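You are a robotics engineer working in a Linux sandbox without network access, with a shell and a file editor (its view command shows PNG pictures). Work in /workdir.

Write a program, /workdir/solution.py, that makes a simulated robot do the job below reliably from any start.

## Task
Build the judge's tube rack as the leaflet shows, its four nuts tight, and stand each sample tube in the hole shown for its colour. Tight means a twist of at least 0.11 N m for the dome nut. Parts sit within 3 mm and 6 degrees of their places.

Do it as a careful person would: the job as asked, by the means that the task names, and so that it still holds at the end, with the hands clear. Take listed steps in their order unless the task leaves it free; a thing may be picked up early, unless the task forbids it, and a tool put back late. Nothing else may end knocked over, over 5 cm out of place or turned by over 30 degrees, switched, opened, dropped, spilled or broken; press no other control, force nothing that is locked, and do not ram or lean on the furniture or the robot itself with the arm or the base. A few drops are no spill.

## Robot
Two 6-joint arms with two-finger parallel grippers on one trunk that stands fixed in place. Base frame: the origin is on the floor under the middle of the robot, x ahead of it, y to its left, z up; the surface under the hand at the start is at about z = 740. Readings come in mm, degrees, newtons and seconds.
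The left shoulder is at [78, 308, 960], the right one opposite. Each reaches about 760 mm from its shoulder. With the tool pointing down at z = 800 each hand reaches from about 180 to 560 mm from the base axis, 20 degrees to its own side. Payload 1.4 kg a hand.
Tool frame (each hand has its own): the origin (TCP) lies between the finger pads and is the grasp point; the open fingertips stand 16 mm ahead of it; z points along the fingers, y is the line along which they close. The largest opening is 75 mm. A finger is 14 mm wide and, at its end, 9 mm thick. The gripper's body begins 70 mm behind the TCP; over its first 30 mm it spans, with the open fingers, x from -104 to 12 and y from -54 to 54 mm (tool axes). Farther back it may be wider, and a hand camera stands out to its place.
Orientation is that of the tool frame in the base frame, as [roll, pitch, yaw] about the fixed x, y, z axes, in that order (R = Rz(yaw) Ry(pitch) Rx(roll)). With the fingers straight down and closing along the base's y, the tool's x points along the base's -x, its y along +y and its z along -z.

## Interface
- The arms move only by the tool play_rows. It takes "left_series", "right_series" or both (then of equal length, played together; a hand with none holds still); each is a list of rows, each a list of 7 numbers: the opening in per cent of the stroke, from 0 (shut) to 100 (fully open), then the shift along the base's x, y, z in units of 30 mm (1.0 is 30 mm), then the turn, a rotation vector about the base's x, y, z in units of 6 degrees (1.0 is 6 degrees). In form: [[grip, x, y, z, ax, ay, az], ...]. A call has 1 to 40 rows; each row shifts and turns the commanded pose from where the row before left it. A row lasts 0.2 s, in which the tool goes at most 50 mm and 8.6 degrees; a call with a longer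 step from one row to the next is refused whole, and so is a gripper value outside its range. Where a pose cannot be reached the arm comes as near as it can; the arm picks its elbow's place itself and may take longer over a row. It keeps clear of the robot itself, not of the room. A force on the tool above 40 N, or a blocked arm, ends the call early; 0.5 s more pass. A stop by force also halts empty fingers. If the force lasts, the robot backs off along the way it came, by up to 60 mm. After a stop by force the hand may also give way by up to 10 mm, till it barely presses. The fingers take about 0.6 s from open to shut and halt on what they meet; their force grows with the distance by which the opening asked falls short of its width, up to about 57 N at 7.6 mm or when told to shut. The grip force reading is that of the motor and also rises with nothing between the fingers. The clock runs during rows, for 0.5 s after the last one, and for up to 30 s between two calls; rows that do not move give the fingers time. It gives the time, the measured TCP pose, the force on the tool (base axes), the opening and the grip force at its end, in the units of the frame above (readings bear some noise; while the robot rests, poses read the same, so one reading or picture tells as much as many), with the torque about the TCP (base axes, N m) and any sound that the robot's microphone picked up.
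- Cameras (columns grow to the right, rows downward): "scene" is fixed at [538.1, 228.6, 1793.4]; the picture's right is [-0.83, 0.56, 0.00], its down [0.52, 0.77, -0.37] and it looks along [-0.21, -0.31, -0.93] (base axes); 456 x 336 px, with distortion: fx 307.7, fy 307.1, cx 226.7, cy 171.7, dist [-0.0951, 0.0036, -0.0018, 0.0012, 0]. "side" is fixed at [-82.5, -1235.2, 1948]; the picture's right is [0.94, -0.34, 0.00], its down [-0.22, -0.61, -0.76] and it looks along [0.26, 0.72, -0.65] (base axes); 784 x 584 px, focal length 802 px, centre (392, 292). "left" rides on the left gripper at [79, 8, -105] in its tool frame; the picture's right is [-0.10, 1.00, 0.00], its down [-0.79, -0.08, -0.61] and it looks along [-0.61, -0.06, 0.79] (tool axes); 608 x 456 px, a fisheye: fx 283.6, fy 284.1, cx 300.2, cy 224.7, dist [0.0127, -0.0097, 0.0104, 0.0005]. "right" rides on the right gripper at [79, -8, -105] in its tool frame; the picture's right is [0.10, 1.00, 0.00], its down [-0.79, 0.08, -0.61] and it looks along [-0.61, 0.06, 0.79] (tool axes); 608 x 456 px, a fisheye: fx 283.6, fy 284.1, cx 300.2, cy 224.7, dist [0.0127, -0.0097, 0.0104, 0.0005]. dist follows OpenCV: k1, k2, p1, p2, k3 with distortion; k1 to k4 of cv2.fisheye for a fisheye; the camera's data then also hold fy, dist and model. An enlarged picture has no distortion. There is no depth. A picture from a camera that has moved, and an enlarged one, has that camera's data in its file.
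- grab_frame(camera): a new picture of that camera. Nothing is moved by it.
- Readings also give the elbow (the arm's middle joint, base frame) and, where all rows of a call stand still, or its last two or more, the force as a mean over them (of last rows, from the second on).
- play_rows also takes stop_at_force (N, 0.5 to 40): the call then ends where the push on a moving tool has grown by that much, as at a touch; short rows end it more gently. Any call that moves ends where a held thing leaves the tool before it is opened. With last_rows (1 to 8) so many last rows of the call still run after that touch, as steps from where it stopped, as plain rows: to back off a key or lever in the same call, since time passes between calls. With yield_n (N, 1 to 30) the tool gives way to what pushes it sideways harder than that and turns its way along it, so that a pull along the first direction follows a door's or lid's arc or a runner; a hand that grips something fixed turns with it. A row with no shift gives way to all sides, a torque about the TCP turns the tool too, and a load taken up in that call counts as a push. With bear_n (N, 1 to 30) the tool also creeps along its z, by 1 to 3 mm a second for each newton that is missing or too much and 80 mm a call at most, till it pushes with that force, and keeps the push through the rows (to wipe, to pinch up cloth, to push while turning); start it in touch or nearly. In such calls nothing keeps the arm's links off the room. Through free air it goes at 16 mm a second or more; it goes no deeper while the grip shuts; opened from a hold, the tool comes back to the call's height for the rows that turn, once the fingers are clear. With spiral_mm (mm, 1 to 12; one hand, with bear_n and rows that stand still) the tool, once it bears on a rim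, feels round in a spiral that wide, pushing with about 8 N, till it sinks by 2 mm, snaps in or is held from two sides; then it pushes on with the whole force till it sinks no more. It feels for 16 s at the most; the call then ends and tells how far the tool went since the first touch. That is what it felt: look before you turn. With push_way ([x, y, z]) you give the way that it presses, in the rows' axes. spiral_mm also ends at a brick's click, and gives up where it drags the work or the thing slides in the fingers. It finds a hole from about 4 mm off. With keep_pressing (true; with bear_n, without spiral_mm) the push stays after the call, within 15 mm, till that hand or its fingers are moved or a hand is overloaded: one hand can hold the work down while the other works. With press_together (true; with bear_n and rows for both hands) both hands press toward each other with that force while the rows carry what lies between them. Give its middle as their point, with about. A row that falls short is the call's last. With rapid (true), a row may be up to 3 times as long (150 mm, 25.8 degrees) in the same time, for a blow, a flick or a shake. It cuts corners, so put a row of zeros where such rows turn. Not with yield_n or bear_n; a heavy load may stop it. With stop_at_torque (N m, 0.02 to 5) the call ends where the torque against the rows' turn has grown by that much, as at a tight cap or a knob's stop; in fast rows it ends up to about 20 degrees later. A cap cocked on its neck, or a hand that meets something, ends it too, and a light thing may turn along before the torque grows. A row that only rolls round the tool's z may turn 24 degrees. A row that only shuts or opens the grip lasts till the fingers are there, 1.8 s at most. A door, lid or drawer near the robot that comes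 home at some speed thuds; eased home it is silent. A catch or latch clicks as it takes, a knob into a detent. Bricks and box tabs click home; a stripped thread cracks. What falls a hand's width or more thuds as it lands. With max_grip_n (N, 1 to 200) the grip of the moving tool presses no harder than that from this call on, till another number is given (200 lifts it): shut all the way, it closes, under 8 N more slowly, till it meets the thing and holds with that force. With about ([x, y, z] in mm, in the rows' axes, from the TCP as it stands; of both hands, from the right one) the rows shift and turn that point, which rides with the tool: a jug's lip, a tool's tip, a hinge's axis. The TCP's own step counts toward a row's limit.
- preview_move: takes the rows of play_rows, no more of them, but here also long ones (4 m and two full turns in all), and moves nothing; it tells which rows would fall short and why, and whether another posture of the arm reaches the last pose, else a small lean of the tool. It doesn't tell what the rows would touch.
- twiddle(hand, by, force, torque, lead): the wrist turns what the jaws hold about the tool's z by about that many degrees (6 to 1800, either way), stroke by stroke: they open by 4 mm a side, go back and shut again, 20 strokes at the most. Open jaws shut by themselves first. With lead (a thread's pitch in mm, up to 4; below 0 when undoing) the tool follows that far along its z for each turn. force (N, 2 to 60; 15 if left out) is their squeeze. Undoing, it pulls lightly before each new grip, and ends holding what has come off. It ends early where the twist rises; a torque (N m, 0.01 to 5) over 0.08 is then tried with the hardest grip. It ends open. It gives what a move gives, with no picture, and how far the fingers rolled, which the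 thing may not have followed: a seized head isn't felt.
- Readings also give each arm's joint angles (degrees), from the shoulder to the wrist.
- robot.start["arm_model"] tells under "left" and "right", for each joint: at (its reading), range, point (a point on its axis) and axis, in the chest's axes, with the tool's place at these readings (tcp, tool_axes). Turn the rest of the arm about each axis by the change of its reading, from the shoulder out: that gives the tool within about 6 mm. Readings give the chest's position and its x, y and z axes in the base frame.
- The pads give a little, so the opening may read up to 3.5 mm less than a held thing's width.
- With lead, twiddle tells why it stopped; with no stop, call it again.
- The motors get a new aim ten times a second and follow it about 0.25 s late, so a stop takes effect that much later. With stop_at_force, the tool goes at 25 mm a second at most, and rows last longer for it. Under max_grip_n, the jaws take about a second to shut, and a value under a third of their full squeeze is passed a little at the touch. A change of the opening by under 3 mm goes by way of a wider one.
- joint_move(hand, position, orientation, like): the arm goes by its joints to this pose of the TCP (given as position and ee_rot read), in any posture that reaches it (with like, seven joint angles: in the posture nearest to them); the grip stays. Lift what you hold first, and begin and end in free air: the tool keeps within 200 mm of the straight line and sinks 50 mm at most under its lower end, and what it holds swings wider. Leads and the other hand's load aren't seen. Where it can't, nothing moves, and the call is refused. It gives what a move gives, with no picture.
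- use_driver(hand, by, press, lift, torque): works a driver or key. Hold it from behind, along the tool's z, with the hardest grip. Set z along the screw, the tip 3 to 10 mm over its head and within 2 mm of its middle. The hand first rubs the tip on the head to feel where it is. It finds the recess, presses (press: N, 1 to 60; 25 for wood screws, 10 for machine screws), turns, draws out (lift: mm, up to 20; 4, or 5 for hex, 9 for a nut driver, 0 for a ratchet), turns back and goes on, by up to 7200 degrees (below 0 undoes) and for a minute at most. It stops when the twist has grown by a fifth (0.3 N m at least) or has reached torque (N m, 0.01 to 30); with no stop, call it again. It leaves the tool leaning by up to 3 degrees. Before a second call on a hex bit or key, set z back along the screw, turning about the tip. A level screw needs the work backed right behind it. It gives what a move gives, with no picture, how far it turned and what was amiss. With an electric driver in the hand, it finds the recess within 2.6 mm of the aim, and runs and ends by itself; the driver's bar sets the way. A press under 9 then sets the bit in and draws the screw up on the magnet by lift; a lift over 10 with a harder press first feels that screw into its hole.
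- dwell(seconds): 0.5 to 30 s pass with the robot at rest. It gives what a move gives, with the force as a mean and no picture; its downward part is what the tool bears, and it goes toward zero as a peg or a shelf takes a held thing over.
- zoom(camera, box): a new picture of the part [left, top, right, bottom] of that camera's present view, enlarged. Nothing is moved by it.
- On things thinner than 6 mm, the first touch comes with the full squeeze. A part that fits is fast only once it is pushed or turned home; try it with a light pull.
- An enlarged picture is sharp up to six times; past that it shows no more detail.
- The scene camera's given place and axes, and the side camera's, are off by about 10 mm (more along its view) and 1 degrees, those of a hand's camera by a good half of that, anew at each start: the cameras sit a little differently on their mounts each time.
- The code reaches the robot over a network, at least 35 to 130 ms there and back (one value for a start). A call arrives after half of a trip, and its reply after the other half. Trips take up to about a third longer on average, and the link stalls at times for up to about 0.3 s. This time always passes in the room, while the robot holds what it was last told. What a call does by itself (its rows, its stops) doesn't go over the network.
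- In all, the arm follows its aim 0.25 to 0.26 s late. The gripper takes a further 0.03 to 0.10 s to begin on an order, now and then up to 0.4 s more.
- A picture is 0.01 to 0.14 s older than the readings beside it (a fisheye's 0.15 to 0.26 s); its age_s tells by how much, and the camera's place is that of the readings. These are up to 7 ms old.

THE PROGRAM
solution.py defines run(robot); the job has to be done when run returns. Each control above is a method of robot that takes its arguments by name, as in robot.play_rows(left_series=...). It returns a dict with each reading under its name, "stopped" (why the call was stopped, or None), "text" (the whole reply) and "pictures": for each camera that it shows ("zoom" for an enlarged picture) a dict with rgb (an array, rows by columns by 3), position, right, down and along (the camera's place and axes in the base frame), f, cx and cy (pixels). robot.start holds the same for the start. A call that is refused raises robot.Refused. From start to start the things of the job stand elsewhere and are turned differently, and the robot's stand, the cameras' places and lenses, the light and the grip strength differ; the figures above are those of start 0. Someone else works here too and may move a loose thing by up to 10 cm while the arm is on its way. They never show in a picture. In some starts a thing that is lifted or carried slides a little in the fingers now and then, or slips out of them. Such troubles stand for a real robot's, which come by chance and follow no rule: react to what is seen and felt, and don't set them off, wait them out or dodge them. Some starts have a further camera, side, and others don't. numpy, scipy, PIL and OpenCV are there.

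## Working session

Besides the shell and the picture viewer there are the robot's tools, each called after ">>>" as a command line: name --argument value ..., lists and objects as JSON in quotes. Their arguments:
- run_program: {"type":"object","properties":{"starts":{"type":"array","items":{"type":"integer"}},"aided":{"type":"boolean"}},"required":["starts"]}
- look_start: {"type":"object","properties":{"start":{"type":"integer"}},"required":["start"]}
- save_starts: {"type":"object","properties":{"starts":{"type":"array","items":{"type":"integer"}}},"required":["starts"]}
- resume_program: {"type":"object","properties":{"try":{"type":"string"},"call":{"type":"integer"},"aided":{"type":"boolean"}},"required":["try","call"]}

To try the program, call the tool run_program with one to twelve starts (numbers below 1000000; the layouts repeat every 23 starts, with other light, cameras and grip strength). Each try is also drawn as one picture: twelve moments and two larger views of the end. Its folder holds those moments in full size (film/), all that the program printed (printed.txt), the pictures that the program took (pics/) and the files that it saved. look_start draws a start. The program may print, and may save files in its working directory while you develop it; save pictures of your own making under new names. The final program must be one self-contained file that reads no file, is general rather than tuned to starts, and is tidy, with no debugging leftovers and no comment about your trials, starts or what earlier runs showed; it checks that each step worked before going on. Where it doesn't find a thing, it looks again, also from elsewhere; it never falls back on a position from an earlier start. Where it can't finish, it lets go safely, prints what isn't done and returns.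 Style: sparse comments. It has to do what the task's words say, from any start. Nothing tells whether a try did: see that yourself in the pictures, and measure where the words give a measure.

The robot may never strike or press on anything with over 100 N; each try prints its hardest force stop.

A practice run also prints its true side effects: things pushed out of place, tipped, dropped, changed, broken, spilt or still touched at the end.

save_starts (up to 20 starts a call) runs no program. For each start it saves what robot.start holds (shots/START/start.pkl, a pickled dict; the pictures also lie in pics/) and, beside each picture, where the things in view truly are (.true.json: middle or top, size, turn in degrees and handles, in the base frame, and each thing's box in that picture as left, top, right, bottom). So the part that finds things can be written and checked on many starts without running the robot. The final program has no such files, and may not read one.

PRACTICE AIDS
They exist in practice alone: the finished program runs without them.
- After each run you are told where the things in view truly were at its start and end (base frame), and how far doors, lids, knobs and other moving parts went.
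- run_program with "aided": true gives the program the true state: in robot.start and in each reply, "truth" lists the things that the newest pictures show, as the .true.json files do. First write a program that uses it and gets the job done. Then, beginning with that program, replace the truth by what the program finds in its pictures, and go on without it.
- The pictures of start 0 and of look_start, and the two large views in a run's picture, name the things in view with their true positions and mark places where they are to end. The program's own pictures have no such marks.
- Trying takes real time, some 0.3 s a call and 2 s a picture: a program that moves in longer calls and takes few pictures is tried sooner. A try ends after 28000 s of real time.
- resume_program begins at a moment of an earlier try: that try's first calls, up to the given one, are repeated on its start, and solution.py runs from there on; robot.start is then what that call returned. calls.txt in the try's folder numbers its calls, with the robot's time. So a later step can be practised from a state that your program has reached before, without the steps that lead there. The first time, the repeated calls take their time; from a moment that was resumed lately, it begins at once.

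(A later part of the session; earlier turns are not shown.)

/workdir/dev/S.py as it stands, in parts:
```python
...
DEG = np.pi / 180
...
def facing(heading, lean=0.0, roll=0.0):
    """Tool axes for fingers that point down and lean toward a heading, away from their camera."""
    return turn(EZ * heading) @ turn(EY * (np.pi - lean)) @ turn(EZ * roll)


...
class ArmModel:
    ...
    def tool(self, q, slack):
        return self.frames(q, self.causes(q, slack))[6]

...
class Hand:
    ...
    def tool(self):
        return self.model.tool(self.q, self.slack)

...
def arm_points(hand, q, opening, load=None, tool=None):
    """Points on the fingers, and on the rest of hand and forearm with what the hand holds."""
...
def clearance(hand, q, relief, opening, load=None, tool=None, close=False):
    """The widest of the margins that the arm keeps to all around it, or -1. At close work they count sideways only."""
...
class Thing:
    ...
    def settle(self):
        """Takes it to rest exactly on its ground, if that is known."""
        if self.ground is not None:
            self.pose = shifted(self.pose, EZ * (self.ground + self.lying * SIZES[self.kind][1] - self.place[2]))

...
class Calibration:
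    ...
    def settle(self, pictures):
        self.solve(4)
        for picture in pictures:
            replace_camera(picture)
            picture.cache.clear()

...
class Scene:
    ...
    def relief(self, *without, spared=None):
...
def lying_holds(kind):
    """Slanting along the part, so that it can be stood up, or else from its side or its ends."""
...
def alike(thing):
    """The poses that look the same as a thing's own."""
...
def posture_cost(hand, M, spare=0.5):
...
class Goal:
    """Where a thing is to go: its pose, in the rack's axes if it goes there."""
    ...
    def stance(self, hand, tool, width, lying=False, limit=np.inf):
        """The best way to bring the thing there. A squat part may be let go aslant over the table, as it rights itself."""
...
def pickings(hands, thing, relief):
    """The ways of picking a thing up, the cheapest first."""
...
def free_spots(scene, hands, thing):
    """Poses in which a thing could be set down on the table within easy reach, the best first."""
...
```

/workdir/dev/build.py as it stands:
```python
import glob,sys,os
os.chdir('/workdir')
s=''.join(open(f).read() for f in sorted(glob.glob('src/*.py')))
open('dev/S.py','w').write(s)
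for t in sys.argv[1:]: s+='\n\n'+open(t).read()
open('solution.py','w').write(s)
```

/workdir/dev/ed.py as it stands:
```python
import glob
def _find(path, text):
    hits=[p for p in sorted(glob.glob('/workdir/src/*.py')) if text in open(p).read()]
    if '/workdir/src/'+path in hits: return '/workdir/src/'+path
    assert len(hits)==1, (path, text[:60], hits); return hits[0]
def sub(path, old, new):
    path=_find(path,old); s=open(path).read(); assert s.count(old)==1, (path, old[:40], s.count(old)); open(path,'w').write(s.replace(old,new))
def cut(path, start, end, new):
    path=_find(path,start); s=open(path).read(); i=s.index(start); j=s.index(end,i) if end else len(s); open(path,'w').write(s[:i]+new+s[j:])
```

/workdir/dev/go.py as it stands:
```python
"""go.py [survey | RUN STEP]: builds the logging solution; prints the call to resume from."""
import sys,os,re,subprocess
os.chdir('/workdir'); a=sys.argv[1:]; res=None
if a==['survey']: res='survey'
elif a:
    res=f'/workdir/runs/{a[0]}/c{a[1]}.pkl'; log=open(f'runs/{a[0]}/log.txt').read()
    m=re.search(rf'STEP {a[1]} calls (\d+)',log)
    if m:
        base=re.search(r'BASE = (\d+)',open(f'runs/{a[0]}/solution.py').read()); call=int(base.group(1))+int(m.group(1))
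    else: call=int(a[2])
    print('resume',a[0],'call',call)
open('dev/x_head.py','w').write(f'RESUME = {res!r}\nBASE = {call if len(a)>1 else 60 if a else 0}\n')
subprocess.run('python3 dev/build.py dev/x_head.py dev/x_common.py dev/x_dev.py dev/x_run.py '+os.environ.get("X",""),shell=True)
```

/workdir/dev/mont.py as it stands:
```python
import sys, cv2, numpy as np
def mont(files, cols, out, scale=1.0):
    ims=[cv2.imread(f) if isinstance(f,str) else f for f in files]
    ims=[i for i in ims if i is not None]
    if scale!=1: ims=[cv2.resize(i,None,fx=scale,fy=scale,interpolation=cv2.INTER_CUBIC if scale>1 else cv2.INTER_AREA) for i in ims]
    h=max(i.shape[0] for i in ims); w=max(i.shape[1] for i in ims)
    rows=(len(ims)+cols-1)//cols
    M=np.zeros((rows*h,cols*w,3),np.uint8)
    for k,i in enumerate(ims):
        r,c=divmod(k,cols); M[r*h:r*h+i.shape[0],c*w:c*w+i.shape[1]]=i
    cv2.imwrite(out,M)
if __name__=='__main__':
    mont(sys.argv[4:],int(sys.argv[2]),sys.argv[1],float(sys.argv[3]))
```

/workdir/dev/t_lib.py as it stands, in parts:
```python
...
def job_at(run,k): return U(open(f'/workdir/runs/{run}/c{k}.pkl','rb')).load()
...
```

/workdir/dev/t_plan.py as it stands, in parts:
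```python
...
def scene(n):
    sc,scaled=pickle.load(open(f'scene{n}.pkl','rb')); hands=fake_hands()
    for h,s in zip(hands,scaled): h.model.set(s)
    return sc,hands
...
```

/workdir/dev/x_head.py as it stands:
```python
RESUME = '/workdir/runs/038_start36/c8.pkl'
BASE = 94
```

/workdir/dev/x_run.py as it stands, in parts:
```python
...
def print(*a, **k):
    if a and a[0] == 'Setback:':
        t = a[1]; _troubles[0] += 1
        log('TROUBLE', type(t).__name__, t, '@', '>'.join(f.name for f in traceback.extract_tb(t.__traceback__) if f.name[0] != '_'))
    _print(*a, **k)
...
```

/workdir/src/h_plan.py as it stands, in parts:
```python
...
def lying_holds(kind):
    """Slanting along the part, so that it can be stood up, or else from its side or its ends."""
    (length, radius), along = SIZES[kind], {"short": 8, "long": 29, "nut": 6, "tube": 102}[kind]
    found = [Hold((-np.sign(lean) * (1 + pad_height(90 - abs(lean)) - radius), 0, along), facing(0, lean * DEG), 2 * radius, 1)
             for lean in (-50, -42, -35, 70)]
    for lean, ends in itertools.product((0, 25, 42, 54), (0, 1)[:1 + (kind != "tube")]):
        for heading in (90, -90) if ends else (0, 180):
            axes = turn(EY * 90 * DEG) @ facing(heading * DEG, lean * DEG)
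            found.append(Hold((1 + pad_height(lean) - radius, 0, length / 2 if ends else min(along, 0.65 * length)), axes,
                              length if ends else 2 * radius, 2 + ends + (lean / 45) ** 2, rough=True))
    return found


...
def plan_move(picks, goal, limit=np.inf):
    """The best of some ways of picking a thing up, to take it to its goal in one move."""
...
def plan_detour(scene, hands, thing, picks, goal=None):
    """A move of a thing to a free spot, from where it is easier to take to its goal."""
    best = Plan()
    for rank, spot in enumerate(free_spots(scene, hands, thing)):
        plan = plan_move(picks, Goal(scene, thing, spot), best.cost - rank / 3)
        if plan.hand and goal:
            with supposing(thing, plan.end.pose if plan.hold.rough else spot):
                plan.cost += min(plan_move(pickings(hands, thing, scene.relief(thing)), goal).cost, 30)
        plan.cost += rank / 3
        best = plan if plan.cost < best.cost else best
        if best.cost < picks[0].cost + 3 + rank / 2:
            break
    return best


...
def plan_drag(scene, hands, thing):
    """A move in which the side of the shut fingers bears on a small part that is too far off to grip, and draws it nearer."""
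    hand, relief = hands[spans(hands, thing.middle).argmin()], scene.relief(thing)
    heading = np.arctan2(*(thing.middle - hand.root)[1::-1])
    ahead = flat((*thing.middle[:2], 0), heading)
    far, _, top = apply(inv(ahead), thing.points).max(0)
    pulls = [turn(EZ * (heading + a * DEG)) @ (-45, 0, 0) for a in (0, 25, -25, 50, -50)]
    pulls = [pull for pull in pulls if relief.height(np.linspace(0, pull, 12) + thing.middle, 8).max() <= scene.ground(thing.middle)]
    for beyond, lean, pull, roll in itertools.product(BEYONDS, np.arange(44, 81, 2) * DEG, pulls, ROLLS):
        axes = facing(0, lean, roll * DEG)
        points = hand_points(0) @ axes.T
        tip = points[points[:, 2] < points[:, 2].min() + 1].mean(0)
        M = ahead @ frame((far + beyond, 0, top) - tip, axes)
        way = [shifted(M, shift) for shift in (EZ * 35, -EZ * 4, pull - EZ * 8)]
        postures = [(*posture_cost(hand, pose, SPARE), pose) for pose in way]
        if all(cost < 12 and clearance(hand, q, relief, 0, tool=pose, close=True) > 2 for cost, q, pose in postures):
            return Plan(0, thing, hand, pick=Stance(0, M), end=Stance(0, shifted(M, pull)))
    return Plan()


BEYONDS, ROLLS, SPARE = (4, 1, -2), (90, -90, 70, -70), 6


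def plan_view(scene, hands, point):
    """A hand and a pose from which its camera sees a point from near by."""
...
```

```bash
cd /workdir; cat dev/x_dr.py; echo ------; cat dev/x_sp.py; echo ------; cat dev/t_dr.py; echo -----; cat dev/t_ln.py; echo -----; cat dev/t_lib.py; sed -n 305,328p src/i_work.py
```

```text
ROLLS = (60, -60)
def _advance(self):
    sc = self.scene
    t = max((t for t in sc.loose if t.kind in SMALL), key=lambda t: spans(self.hands, t.middle).min()); t.settle()
    self.move(plan_drag(sc, self.hands, t))
    self.hand.fingers(40); self.hand.zoom(t.middle, 70)
    raise _Quit()
------
LIMIT = 20
_plain = _advance
def _advance(self):
    sc = self.scene
    if self.stale or not all(h.grounded for h in self.hands) or (sc.lacking(*SMALL) > 0 and sc.leads):
        return _plain(self)
    for t in sc.loose + [sc.rack]: t.settle()
    odd = [t for t in sc.loose if t.kind in SMALL and (t.lying or spans(self.hands, t.middle).min() > 660 or not t.examined and t.score < 0.8)]
    for t in odd:
        picks = pickings(self.hands, t, sc.relief(t))
        if not t.examined and spans(self.hands, t.middle).min() < 660:
            self.examine(self.view(t.middle), t); log('LOOKED', t.kind, t.lying, t.place.round()); return True
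        plan = plan_detour(sc, self.hands, t, picks, Goal(sc, t, frame(RODS[0]), True)) if picks else plan_drag(sc, self.hands, [t])
        if plan.hand: self.move(plan); return True
        log('NOPLAN', t.kind, t.place.round())
    return False
------
from t_lib import *
for run,k in (('037_start96',10),('037_start105',14),('037_start105',15),('037_start97',27),('037_start97',26)):
    job=job_at(run,k); sc=job.scene
    for t in sc.loose+[sc.rack]: t.settle()
    t0=time.time(); p=plan_part(sc,job.hands,job.wanted_pairs())
    print(run,k,'%.1fs'%(time.time()-t0),[(t.kind,t.lying,t.place.round()) for t in dict(job.wanted_pairs())])
    if not p.hand: print('  none'); continue
    M=p.pick.pose@(p.hold.tool if p.hold else np.eye(4))
    print('  ',p.hand.name,p.thing.kind,'cost %.1f'%p.cost,'drag' if p.goal is None else ('rack' if p.goal.on_rack else 'table'),'lean %.0f'%np.degrees(np.arccos(-M[2,2])),'tip',(apply(M,EZ*16)-p.thing.middle).round(1),(posture_cost(p.hand,M)[1]/DEG).round(),'end',p.end.pose[:3,3].round(),p.end.pose[:3,2].round(2),p.end.drop, p.hold and p.hold.rough)
-----
from t_lib import *
job=job_at('037_start97',27); sc=job.scene
t=[t for t in sc.loose if t.kind=='nut' and t.lying][0]
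print(t.pose.round(2), t.ground)
t.settle(); relief=sc.relief(t)
for hold in lying_holds('nut')[:5]:
    for hand in job.hands:
        for pose in hold.poses(t):
            M=pose@hold.tool
            if M[2,2]>0: continue
            c,q=posture_cost(hand,M); f,r=arm_points(hand,q,hold.width+10,None,M)
            print('lean',round(np.degrees(np.arccos(-hold.tool[2,2]))),hand.name,'toolz',M[:3,2].round(2),'cost %.1f'%c,'fing %.1f rest %.1f'%(f[:,2].min()-740,r[:,2].min()-740), clearance(hand,q,relief,hold.width+10,tool=M,close=True), (q/DEG).round())
picks=pickings(job.hands,t,relief)
print([(round(p.cost,1),p.hand.name,p.hold.rough,round(np.degrees(np.arccos(-p.hold.tool[2,2])))) for p in picks])
for p in picks:
    if not p.hold.rough:
        for spot in free_spots(sc,job.hands,t)[:2]:
            g=Goal(sc,t,spot); e=g.stance(p.hand,p.hold.tool,p.hold.width); 
            M=spot@p.hold.tool
            print(spot[:3,3],e.cost,e.drop,'low', apply(M,hand_points(22))[:,2].min()-740, apply(M,BODY_POINTS)[:,2].min()-740)
-----
import sys; sys.path.insert(0,'/workdir/dev')
exec(open('/workdir/dev/S.py').read()); exec(open('/workdir/dev/x_common.py').read())
from mont import mont
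def shot(run,n):
    d=pickle.load(open(f'/workdir/runs/{run}/shots/{n}.pkl','rb')); d['rgb']=cv2.imdecode(d['rgb'],1); return fat(d)
class U(pickle.Unpickler):
    def persistent_load(s,k): return None if k=='robot' else globals()[k[6:]]
def job_at(run,k): return U(open(f'/workdir/runs/{run}/c{k}.pkl','rb')).load()
def show(ims,cols,scale=1): mont(ims,cols,'/workdir/dev/v.png',scale)
        for hand in self.hands:
            if self.scene.rack:
                self.park(hand)
            hand.grip, hand.parked = STROKE, True
            hand.swing([hand.joints(parking(hand))])
        offset = turn(EZ * 2.4 * self.surveys) @ np.array([22, 0, 12]) * (self.surveys > 0)
        pictures = [picture for hand in self.hands for picture in look_round(hand, offset)]
        self.surveys += 1
        self.take_in(pictures)

    def take_in(self, pictures):
        if self.scene.rack:
            self.scene.take_in_slabs([mask_hand(picture) for picture in pictures])
        else:
            self.calibration.begin(pictures)
            self.calibration.refine(pictures, self.scene.take_in_slabs(pictures), 10)
        if self.scene.rack:
            self.scene.take_in_rest(pictures)

    def feel_table(self, hand):
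        """Touches the table with the fingertips, which tells the hand's height better than pictures do."""
        hand.grounded, M = True, plan_touch(self.scene, hand)
        if M is not None:
            self.use(hand)
```

```bash
cd /workdir; ls runs | tail -30; grep -E "PLAN|TROUBLE|SURVEY|STEP" runs/038_start22/log.txt | cut -c1-200
```

```text
036_start13
036_start27
036_start36
036_start40
036_start45
036_start50
036_start68
036_start73
036_start91
037_start101
037_start103
037_start105
037_start107
037_start109
037_start112
037_start114
037_start92
037_start94
037_start96
037_start97
037_start99
038_start12
038_start13
038_start22
038_start27
038_start36
038_start4
038_start5
039_start36
040_start36
    0 STEP 1 calls 0 parts None wall 0
   96 SURVEY [0] (True, array([ 614., -152.,  751.]), -164) ['blue', 'blue', 'green', 'green', 'yellow', 'red'] p100(511,11) p100(602,12) t88(418,-240) t85(402,-198) t85(466,-220) t84(448,-178) t83(38
   96 STEP 2 calls 60 parts 0 wall 228
  134 STEP 3 calls 65 parts 0 wall 259
  152 STEP 4 calls 74 parts 0 wall 279
  152 PLAN short   [682.  65. 740.] left lean 46  cost 31.5 ->  [325.  30. 740.] drop 0
  207 STEP 5 calls 97 parts 0 wall 368
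  215 STEP 6 calls 101 parts 0 wall 384
  215 PLAN nut  lying [523. 249. 748.] left lean 90 rough cost 33.6 ->  [325. -60. 740.] drop 0
  261 STEP 7 calls 124 parts 0 wall 460
  261 PLAN nut  lying [325. -50. 748.] right lean 90 rough cost 32.4 ->  [325. -60. 740.] drop 0
  320 STEP 8 calls 150 parts 0 wall 562
  320 PLAN nut  lying [332. -53. 748.] right lean 90 rough cost 32.0 ->  [325. -60. 740.] drop 0
  362 STEP 9 calls 169 parts 0 wall 639
  362 PLAN nut  lying [332. -53. 748.] right lean 90 rough cost 32.0 ->  [325. -60. 740.] drop 0
  410 STEP 10 calls 191 parts 0 wall 720
  410 PLAN nut  lying [332. -52. 748.] right lean 90 rough cost 32.0 ->  [325. -60. 740.] drop 0
  457 STEP 11 calls 214 parts 0 wall 798
  457 PLAN nut  lying [331. -53. 748.] right lean 90 rough cost 32.0 ->  [325. -60. 740.] drop 0
  503 STEP 12 calls 236 parts 0 wall 875
  503 PLAN nut  lying [331. -52. 748.] right lean 90 rough cost 32.0 ->  [325. -60. 740.] drop 0
  503 TROUBLE Lost a nut cannot be brought to its place @ work>move
  522 STEP 13 calls 237 parts 0 wall 900
  621 SURVEY [50] (np.True_, array([ 614., -153.,  751.]), -164) ['blue', 'blue', 'green', 'green', 'yellow', 'red'] p100(508,10) p100(600,13) t86(402,-198) t85(448,-178) t84(418,-240) t84(430,-136) t
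  621 STEP 14 calls 300 parts 0 wall 1091
  650 STEP 15 calls 304 parts 0 wall 1122
  660 STEP 16 calls 308 parts 0 wall 1135
  665 STEP 17 calls 312 parts 0 wall 1144
  665 PLAN nut  lying [334. -49. 748.] left lean 90 rough cost 32.5 ->  [325. -60. 740.] drop 0
  712 STEP 18 calls 335 parts 0 wall 1212
```

```bash
cd /workdir; python3 dev/build.py; cat > dev/t_ln.py <<'E'
from t_lib import *
for k in (6,7,8):
    job=job_at('038_start22',k); sc=job.scene
    t=[t for t in sc.loose if t.kind=='nut' and t.lying][0]
    print(k,t.pose.round(2), t.ground)
    t.settle(); relief=sc.relief(t)
    if k<8:
      for hold in lying_holds('nut')[:4]:
        for hand in job.hands:
            for pose in alike(t):
                M=pose@hold.tool
                if M[2,2]>0: continue
                c,q=posture_cost(hand,M); f,r=arm_points(hand,q,hold.width+10,None,M)
                print('lean',round(np.degrees(np.arccos(-hold.tool[2,2]))),hand.name,'toolz',M[:3,2].round(2),'cost %.1f'%c,'fing %.1f rest %.1f'%(f[:,2].min()-740,r[:,2].min()-740), clearance(hand,q,relief,hold.width+10,tool=M,close=True), (q/DEG).round())
    picks=pickings(job.hands,t,relief)
    print([(round(p.cost,1),p.hand.name,p.hold.rough,round(np.degrees(np.arccos(-p.hold.tool[2,2])))) for p in picks])
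    for p in picks:
        if not p.hold.rough:
            for spot in free_spots(sc,job.hands,t)[:2]:
                g=Goal(sc,t,spot); e=g.stance(p.hand,p.hold.tool,p.hold.width); 
                print(spot[:3,3],e.cost,e.drop)
E
cd dev; python3 t_ln.py
```

```text
6 [[ -0.08  -0.13   0.99 522.7 ]
 [  0.49   0.86   0.15 249.31]
 [ -0.87   0.5   -0.   747.5 ]
 [  0.     0.     0.     1.  ]] 740.0
lean 50 left toolz [-0.64 -0.1  -0.77] cost inf fing 0.8 rest 42.2 6 [ -4.  89.  13. 114.   9. 170.]
lean 50 right toolz [-0.64 -0.1  -0.77] cost inf fing 0.8 rest 42.2 6 [  45.   87.   14.  109.  -22. -152.]
lean 42 left toolz [-0.73 -0.11 -0.67] cost inf fing 0.8 rest 22.6 6 [ -3.  91.  13. 120.  10. 172.]
lean 42 right toolz [-0.73 -0.11 -0.67] cost inf fing 0.8 rest 22.6 6 [  44.   89.   14.  116.  -25. -156.]
lean 35 left toolz [-0.81 -0.12 -0.57] cost inf fing 0.8 rest 2.8 6 [ -3.  93.  13. 126.  11. 173.]
lean 35 right toolz [-0.81 -0.12 -0.57] cost inf fing 0.8 rest 2.8 6 [  44.   90.   14.  122.  -28. -160.]
lean 70 left toolz [-0.34 -0.05 -0.94] cost inf fing 1.1 rest 48.5 2 [ -4.  89.  13.  94.   5. -12.]
lean 70 right toolz [-0.34 -0.05 -0.94] cost inf fing 1.1 rest 48.5 2 [ 44.  88.  14.  91. -11.  32.]
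[(np.float64(3.4), 'left', True, 90), (np.float64(3.6), 'left', True, 115), (np.float64(4.1), 'left', True, 132)]
7 [[  0.48   0.84  -0.26 325.38]
 [ -0.13  -0.22  -0.97 -50.18]
 [ -0.87   0.5   -0.   747.5 ]
 [  0.     0.     0.     1.  ]] 740.0
lean 50 left toolz [ 0.16  0.62 -0.77] cost inf fing 0.8 rest 42.2 6 [ -61.   88.   13.  107.  -25. -143.]
lean 50 right toolz [ 0.16  0.62 -0.77] cost 0.2 fing 0.8 rest 42.2 14 [ 34.  24. 140. -20. -24. -35.]
lean 42 left toolz [ 0.19  0.72 -0.67] cost inf fing 0.8 rest 22.6 14 [ -62.   90.   13.  113.  -29. -149.]
lean 42 right toolz [ 0.19  0.72 -0.67] cost 0.2 fing 0.8 rest 22.6 14 [ 31.  26. 145. -33. -31. -35.]
lean 35 left toolz [ 0.21  0.79 -0.57] cost inf fing 0.8 rest 2.9 6 [ -64.   92.   13.  119.  -31. -154.]
lean 35 right toolz [ 0.21  0.79 -0.57] cost 0.2 fing 0.8 rest 2.9 6 [ 28.  30. 150. -47. -36. -33.]
lean 70 left toolz [ 0.09  0.33 -0.94] cost 3.2 fing 1.1 rest 48.5 6 [-63.  85.  21.  86. -11.  41.]
lean 70 right toolz [ 0.09  0.33 -0.94] cost inf fing 1.1 rest 48.5 6 [ 31.  26. 139.  -3. -13. 136.]
[(np.float64(1.5), 'right', False, 50), (np.float64(1.5), 'right', False, 42), (np.float64(1.8), 'right', False, 35), (np.float64(2.4), 'right', True, 90), (np.float64(2.5), 'left', True, 90), (np.float64(2.5), 'left', True, 115), (np.float64(2.7), 'right', True, 65), (np.float64(3.1), 'left', True, 132), (np.float64(3.3), 'right', True, 48), (np.float64(3.4), 'left', True, 90), (np.float64(3.7), 'left', True, 144), (np.float64(3.8), 'left', True, 90), (np.float64(3.8), 'right', True, 90), (np.float64(3.9), 'right', True, 36), (np.float64(4.1), 'right', True, 90)]
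[325. -60. 740.] inf 0
[295. 105. 740.] inf 0
[325. -60. 740.] 1.9165052405072813 0
[295. 105. 740.] 2.149070449628045 2
[325. -60. 740.] 1.3610347705580115 0
[295. 105. 740.] 1.6454265788177256 4
8 [[  0.35   0.61  -0.71 331.57]
 [ -0.35  -0.61  -0.7  -52.89]
 [ -0.87   0.5    0.   747.5 ]
 [  0.     0.     0.     1.  ]] 740.0
[(np.float64(1.0), 'right', False, 50), (np.float64(1.0), 'right', False, 42), (np.float64(1.5), 'left', False, 70), (np.float64(2.0), 'right', True, 90), (np.float64(2.3), 'right', True, 65), (np.float64(2.6), 'left', True, 90), (np.float64(2.6), 'left', True, 90), (np.float64(2.9), 'right', True, 48), (np.float64(2.9), 'left', True, 115), (np.float64(3.2), 'left', False, 50), (np.float64(3.3), 'left', True, 65), (np.float64(3.3), 'right', True, 90), (np.float64(3.5), 'right', True, 36), (np.float64(3.5), 'left', True, 132), (np.float64(3.6), 'left', True, 90), (np.float64(3.6), 'right', True, 90), (np.float64(4.2), 'left', True, 90), (np.float64(4.5), 'right', True, 90), (np.float64(4.6), 'left', True, 144), (np.float64(5.3), 'left', True, 48), (np.float64(6.5), 'right', True, 90)]
[325. -60. 740.] inf 0
[295. 105. 740.] inf 0
[325. -60. 740.] 1.9165052405072813 0
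[295. 105. 740.] 2.149070449628045 2
[325. -60. 740.] 1.6127846046296195 2
[295. 105. 740.] 1.9027042887745986 2
[325. -60. 740.] inf 0
[295. 105. 740.] inf 0
```

```bash
cd /workdir; grep -H "END" runs/037*/log.txt; nproc; PYTHONPATH=dev python3 - <<'E'
from ed import *
sub('h_plan.py', "length if ends else 2 * radius, 2 + ends + (lean / 45) ** 2, rough=True))", "length if ends else 2 * radius, 6 + ends + (lean / 45) ** 2, rough=True))")
sub('h_plan.py', """                plan.cost += min(plan_move(pickings(hands, thing, scene.relief(thing)), goal).cost, 30)
""", """                later = pickings(hands, thing, scene.relief(thing))
            erectable = plan.hold.rough and any(not other.hold.rough for other in later)
            plan.cost += min(plan_move(later, goal).cost, 8 if erectable else 30)
""")
sub('h_plan.py', """    for beyond, lean, pull, roll in itertools.product(BEYONDS, np.arange(44, 81, 2) * DEG, pulls, ROLLS):
        axes = facing(0, lean, roll * DEG)
""", """    for spare, beyond, lean, pull, roll in itertools.product((6, 2), (4, 1, -2), range(44, 81, 2), pulls, (60, -60, 90, -90)):
        axes = facing(0, lean * DEG, roll * DEG)
""")
sub('h_plan.py', "posture_cost(hand, pose, SPARE)", "posture_cost(hand, pose, spare)")
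sub('h_plan.py', """BEYONDS, ROLLS, SPARE = (4, 1, -2), (90, -90, 70, -70), 6


""", "")
E
python3 dev/build.py; cd dev; python3 t_dr.py
```

```text
runs/037_start101/log.txt: 1891 END calls 942 cpu 206 wall 4560
runs/037_start103/log.txt: 1999 END calls 1005 cpu 260 wall 4570
runs/037_start105/log.txt: 1538 END calls 818 cpu 365 wall 2834
runs/037_start107/log.txt: 1960 END calls 934 cpu 221 wall 4553
runs/037_start109/log.txt: 1908 END calls 952 cpu 242 wall 4552
runs/037_start112/log.txt: 1911 END calls 960 cpu 209 wall 4504
runs/037_start114/log.txt: 2023 END calls 1018 cpu 302 wall 4548
runs/037_start92/log.txt: 1914 END calls 967 cpu 210 wall 4515
runs/037_start94/log.txt: 1984 END calls 1009 cpu 218 wall 4627
runs/037_start96/log.txt: 1277 END calls 669 cpu 340 wall 2497
runs/037_start97/log.txt: 2088 END calls 1038 cpu 412 wall 4528
runs/037_start99/log.txt: 2188 END calls 1169 cpu 367 wall 5145
2
037_start96 10 3.9s [('short', np.False_, array([772., 108., 740.]))]
   left short cost 0.0 drag lean 62 tip [ 8.2 -4.7 11.8] [-10.  90.  32.  -2.   6. -85.] end [732. 136. 766.] [ 0.85 -0.23 -0.47] 0 None
037_start105 14 1.7s [('long', np.False_, array([749.,  40., 740.]))]
   left long cost 0.0 drag lean 64 tip [14.9 -3.  24. ] [-25.  87.  34.  -8.  -3.  91.] end [708.  58. 790.] [ 0.84 -0.32 -0.44] 0 None
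037_start105 15 3.2s [('long', np.False_, array([755.,  37., 740.]))]
   left long cost 0.0 drag lean 66 tip [10.8 -8.1 24. ] [-17.  89.  32.  -9.   4. -86.] end [710.  50. 790.] [ 0.85 -0.32 -0.41] 0 None
037_start97 27 1.3s [('nut', np.True_, array([349.,  24., 748.]))]
   left nut cost 6.0 table lean 20 tip [-3.3 -3.3 -4.2] [-28.  50.  91.  43.  20. -73.] end [355.  30. 742.] [ 0.2  -0.24  0.95] 2 False
037_start97 26 1.4s [('nut', np.True_, array([360.,  21., 748.]))]
   left nut cost 5.3 table lean 55 tip [ 3.5 -6.2 -1. ] [-35.  34. 145. -54.  21.  14.] end [355.  30. 742.] [-0.24 -0.09  0.97] 0 False
```

```bash
cd /workdir; python3 dev/go.py; python3 dev/lint.py | head -40; tail -5 solution.py; df -h /workdir | tail -1
```

```text
unused local gravity_torques centres
unused local camera back
unused local camera about
unused local slopes soft
unused local rectangle_edge x
unused local rectangle_edge y
unused local rectangle_edge z
unused local rectangle_edge sign
unused local rectangle_edge spacing
unused local side_edges low
unused local side_edges high
unused local side_edges sign
unused local side_edges spacing
unused local side_edges spread
unused local board_outline camera
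unused local nut_outline b
unused local route a
unused local route b
unused local box_points spacing
unused local roomy tip
unused local body radius
unused local lambda camera
unused local lambda camera
unused local begin hand
unused local find_slabs label
unused local colour_maps hue
unused local colour_maps strong
unused local read_map dots
unused local best_views around
unused local resting_poses side
unused local bare_from rod
unused local note_stand middle
unused local take_in_tubes placed
unused local plate_holds depth
unused local standing_holds width
unused local alike spin
unused local alike ends
unused local stance side
unused local stance aslant
unused local spans points
def upgrade(job, robot):
    job.__class__ = Job; fresh = Job(robot); fresh.stale = False; fresh.sited = True
    for o, f in [(job, fresh), (job.scene, fresh.scene)] + list(zip(job.hands, fresh.hands)) + [(t, Thing('short', np.eye(4))) for t in job.scene.loose + job.scene.leads + ([job.scene.rack] + job.scene.rack.parts if job.scene.rack else [])]:
        for k, v in f.__dict__.items(): o.__dict__.setdefault(k, v)
    if job.scene.table is None: job.scene.table = getattr(job.scene, 'area', None)
/dev/vda        252G   17G   65G  21% /
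```

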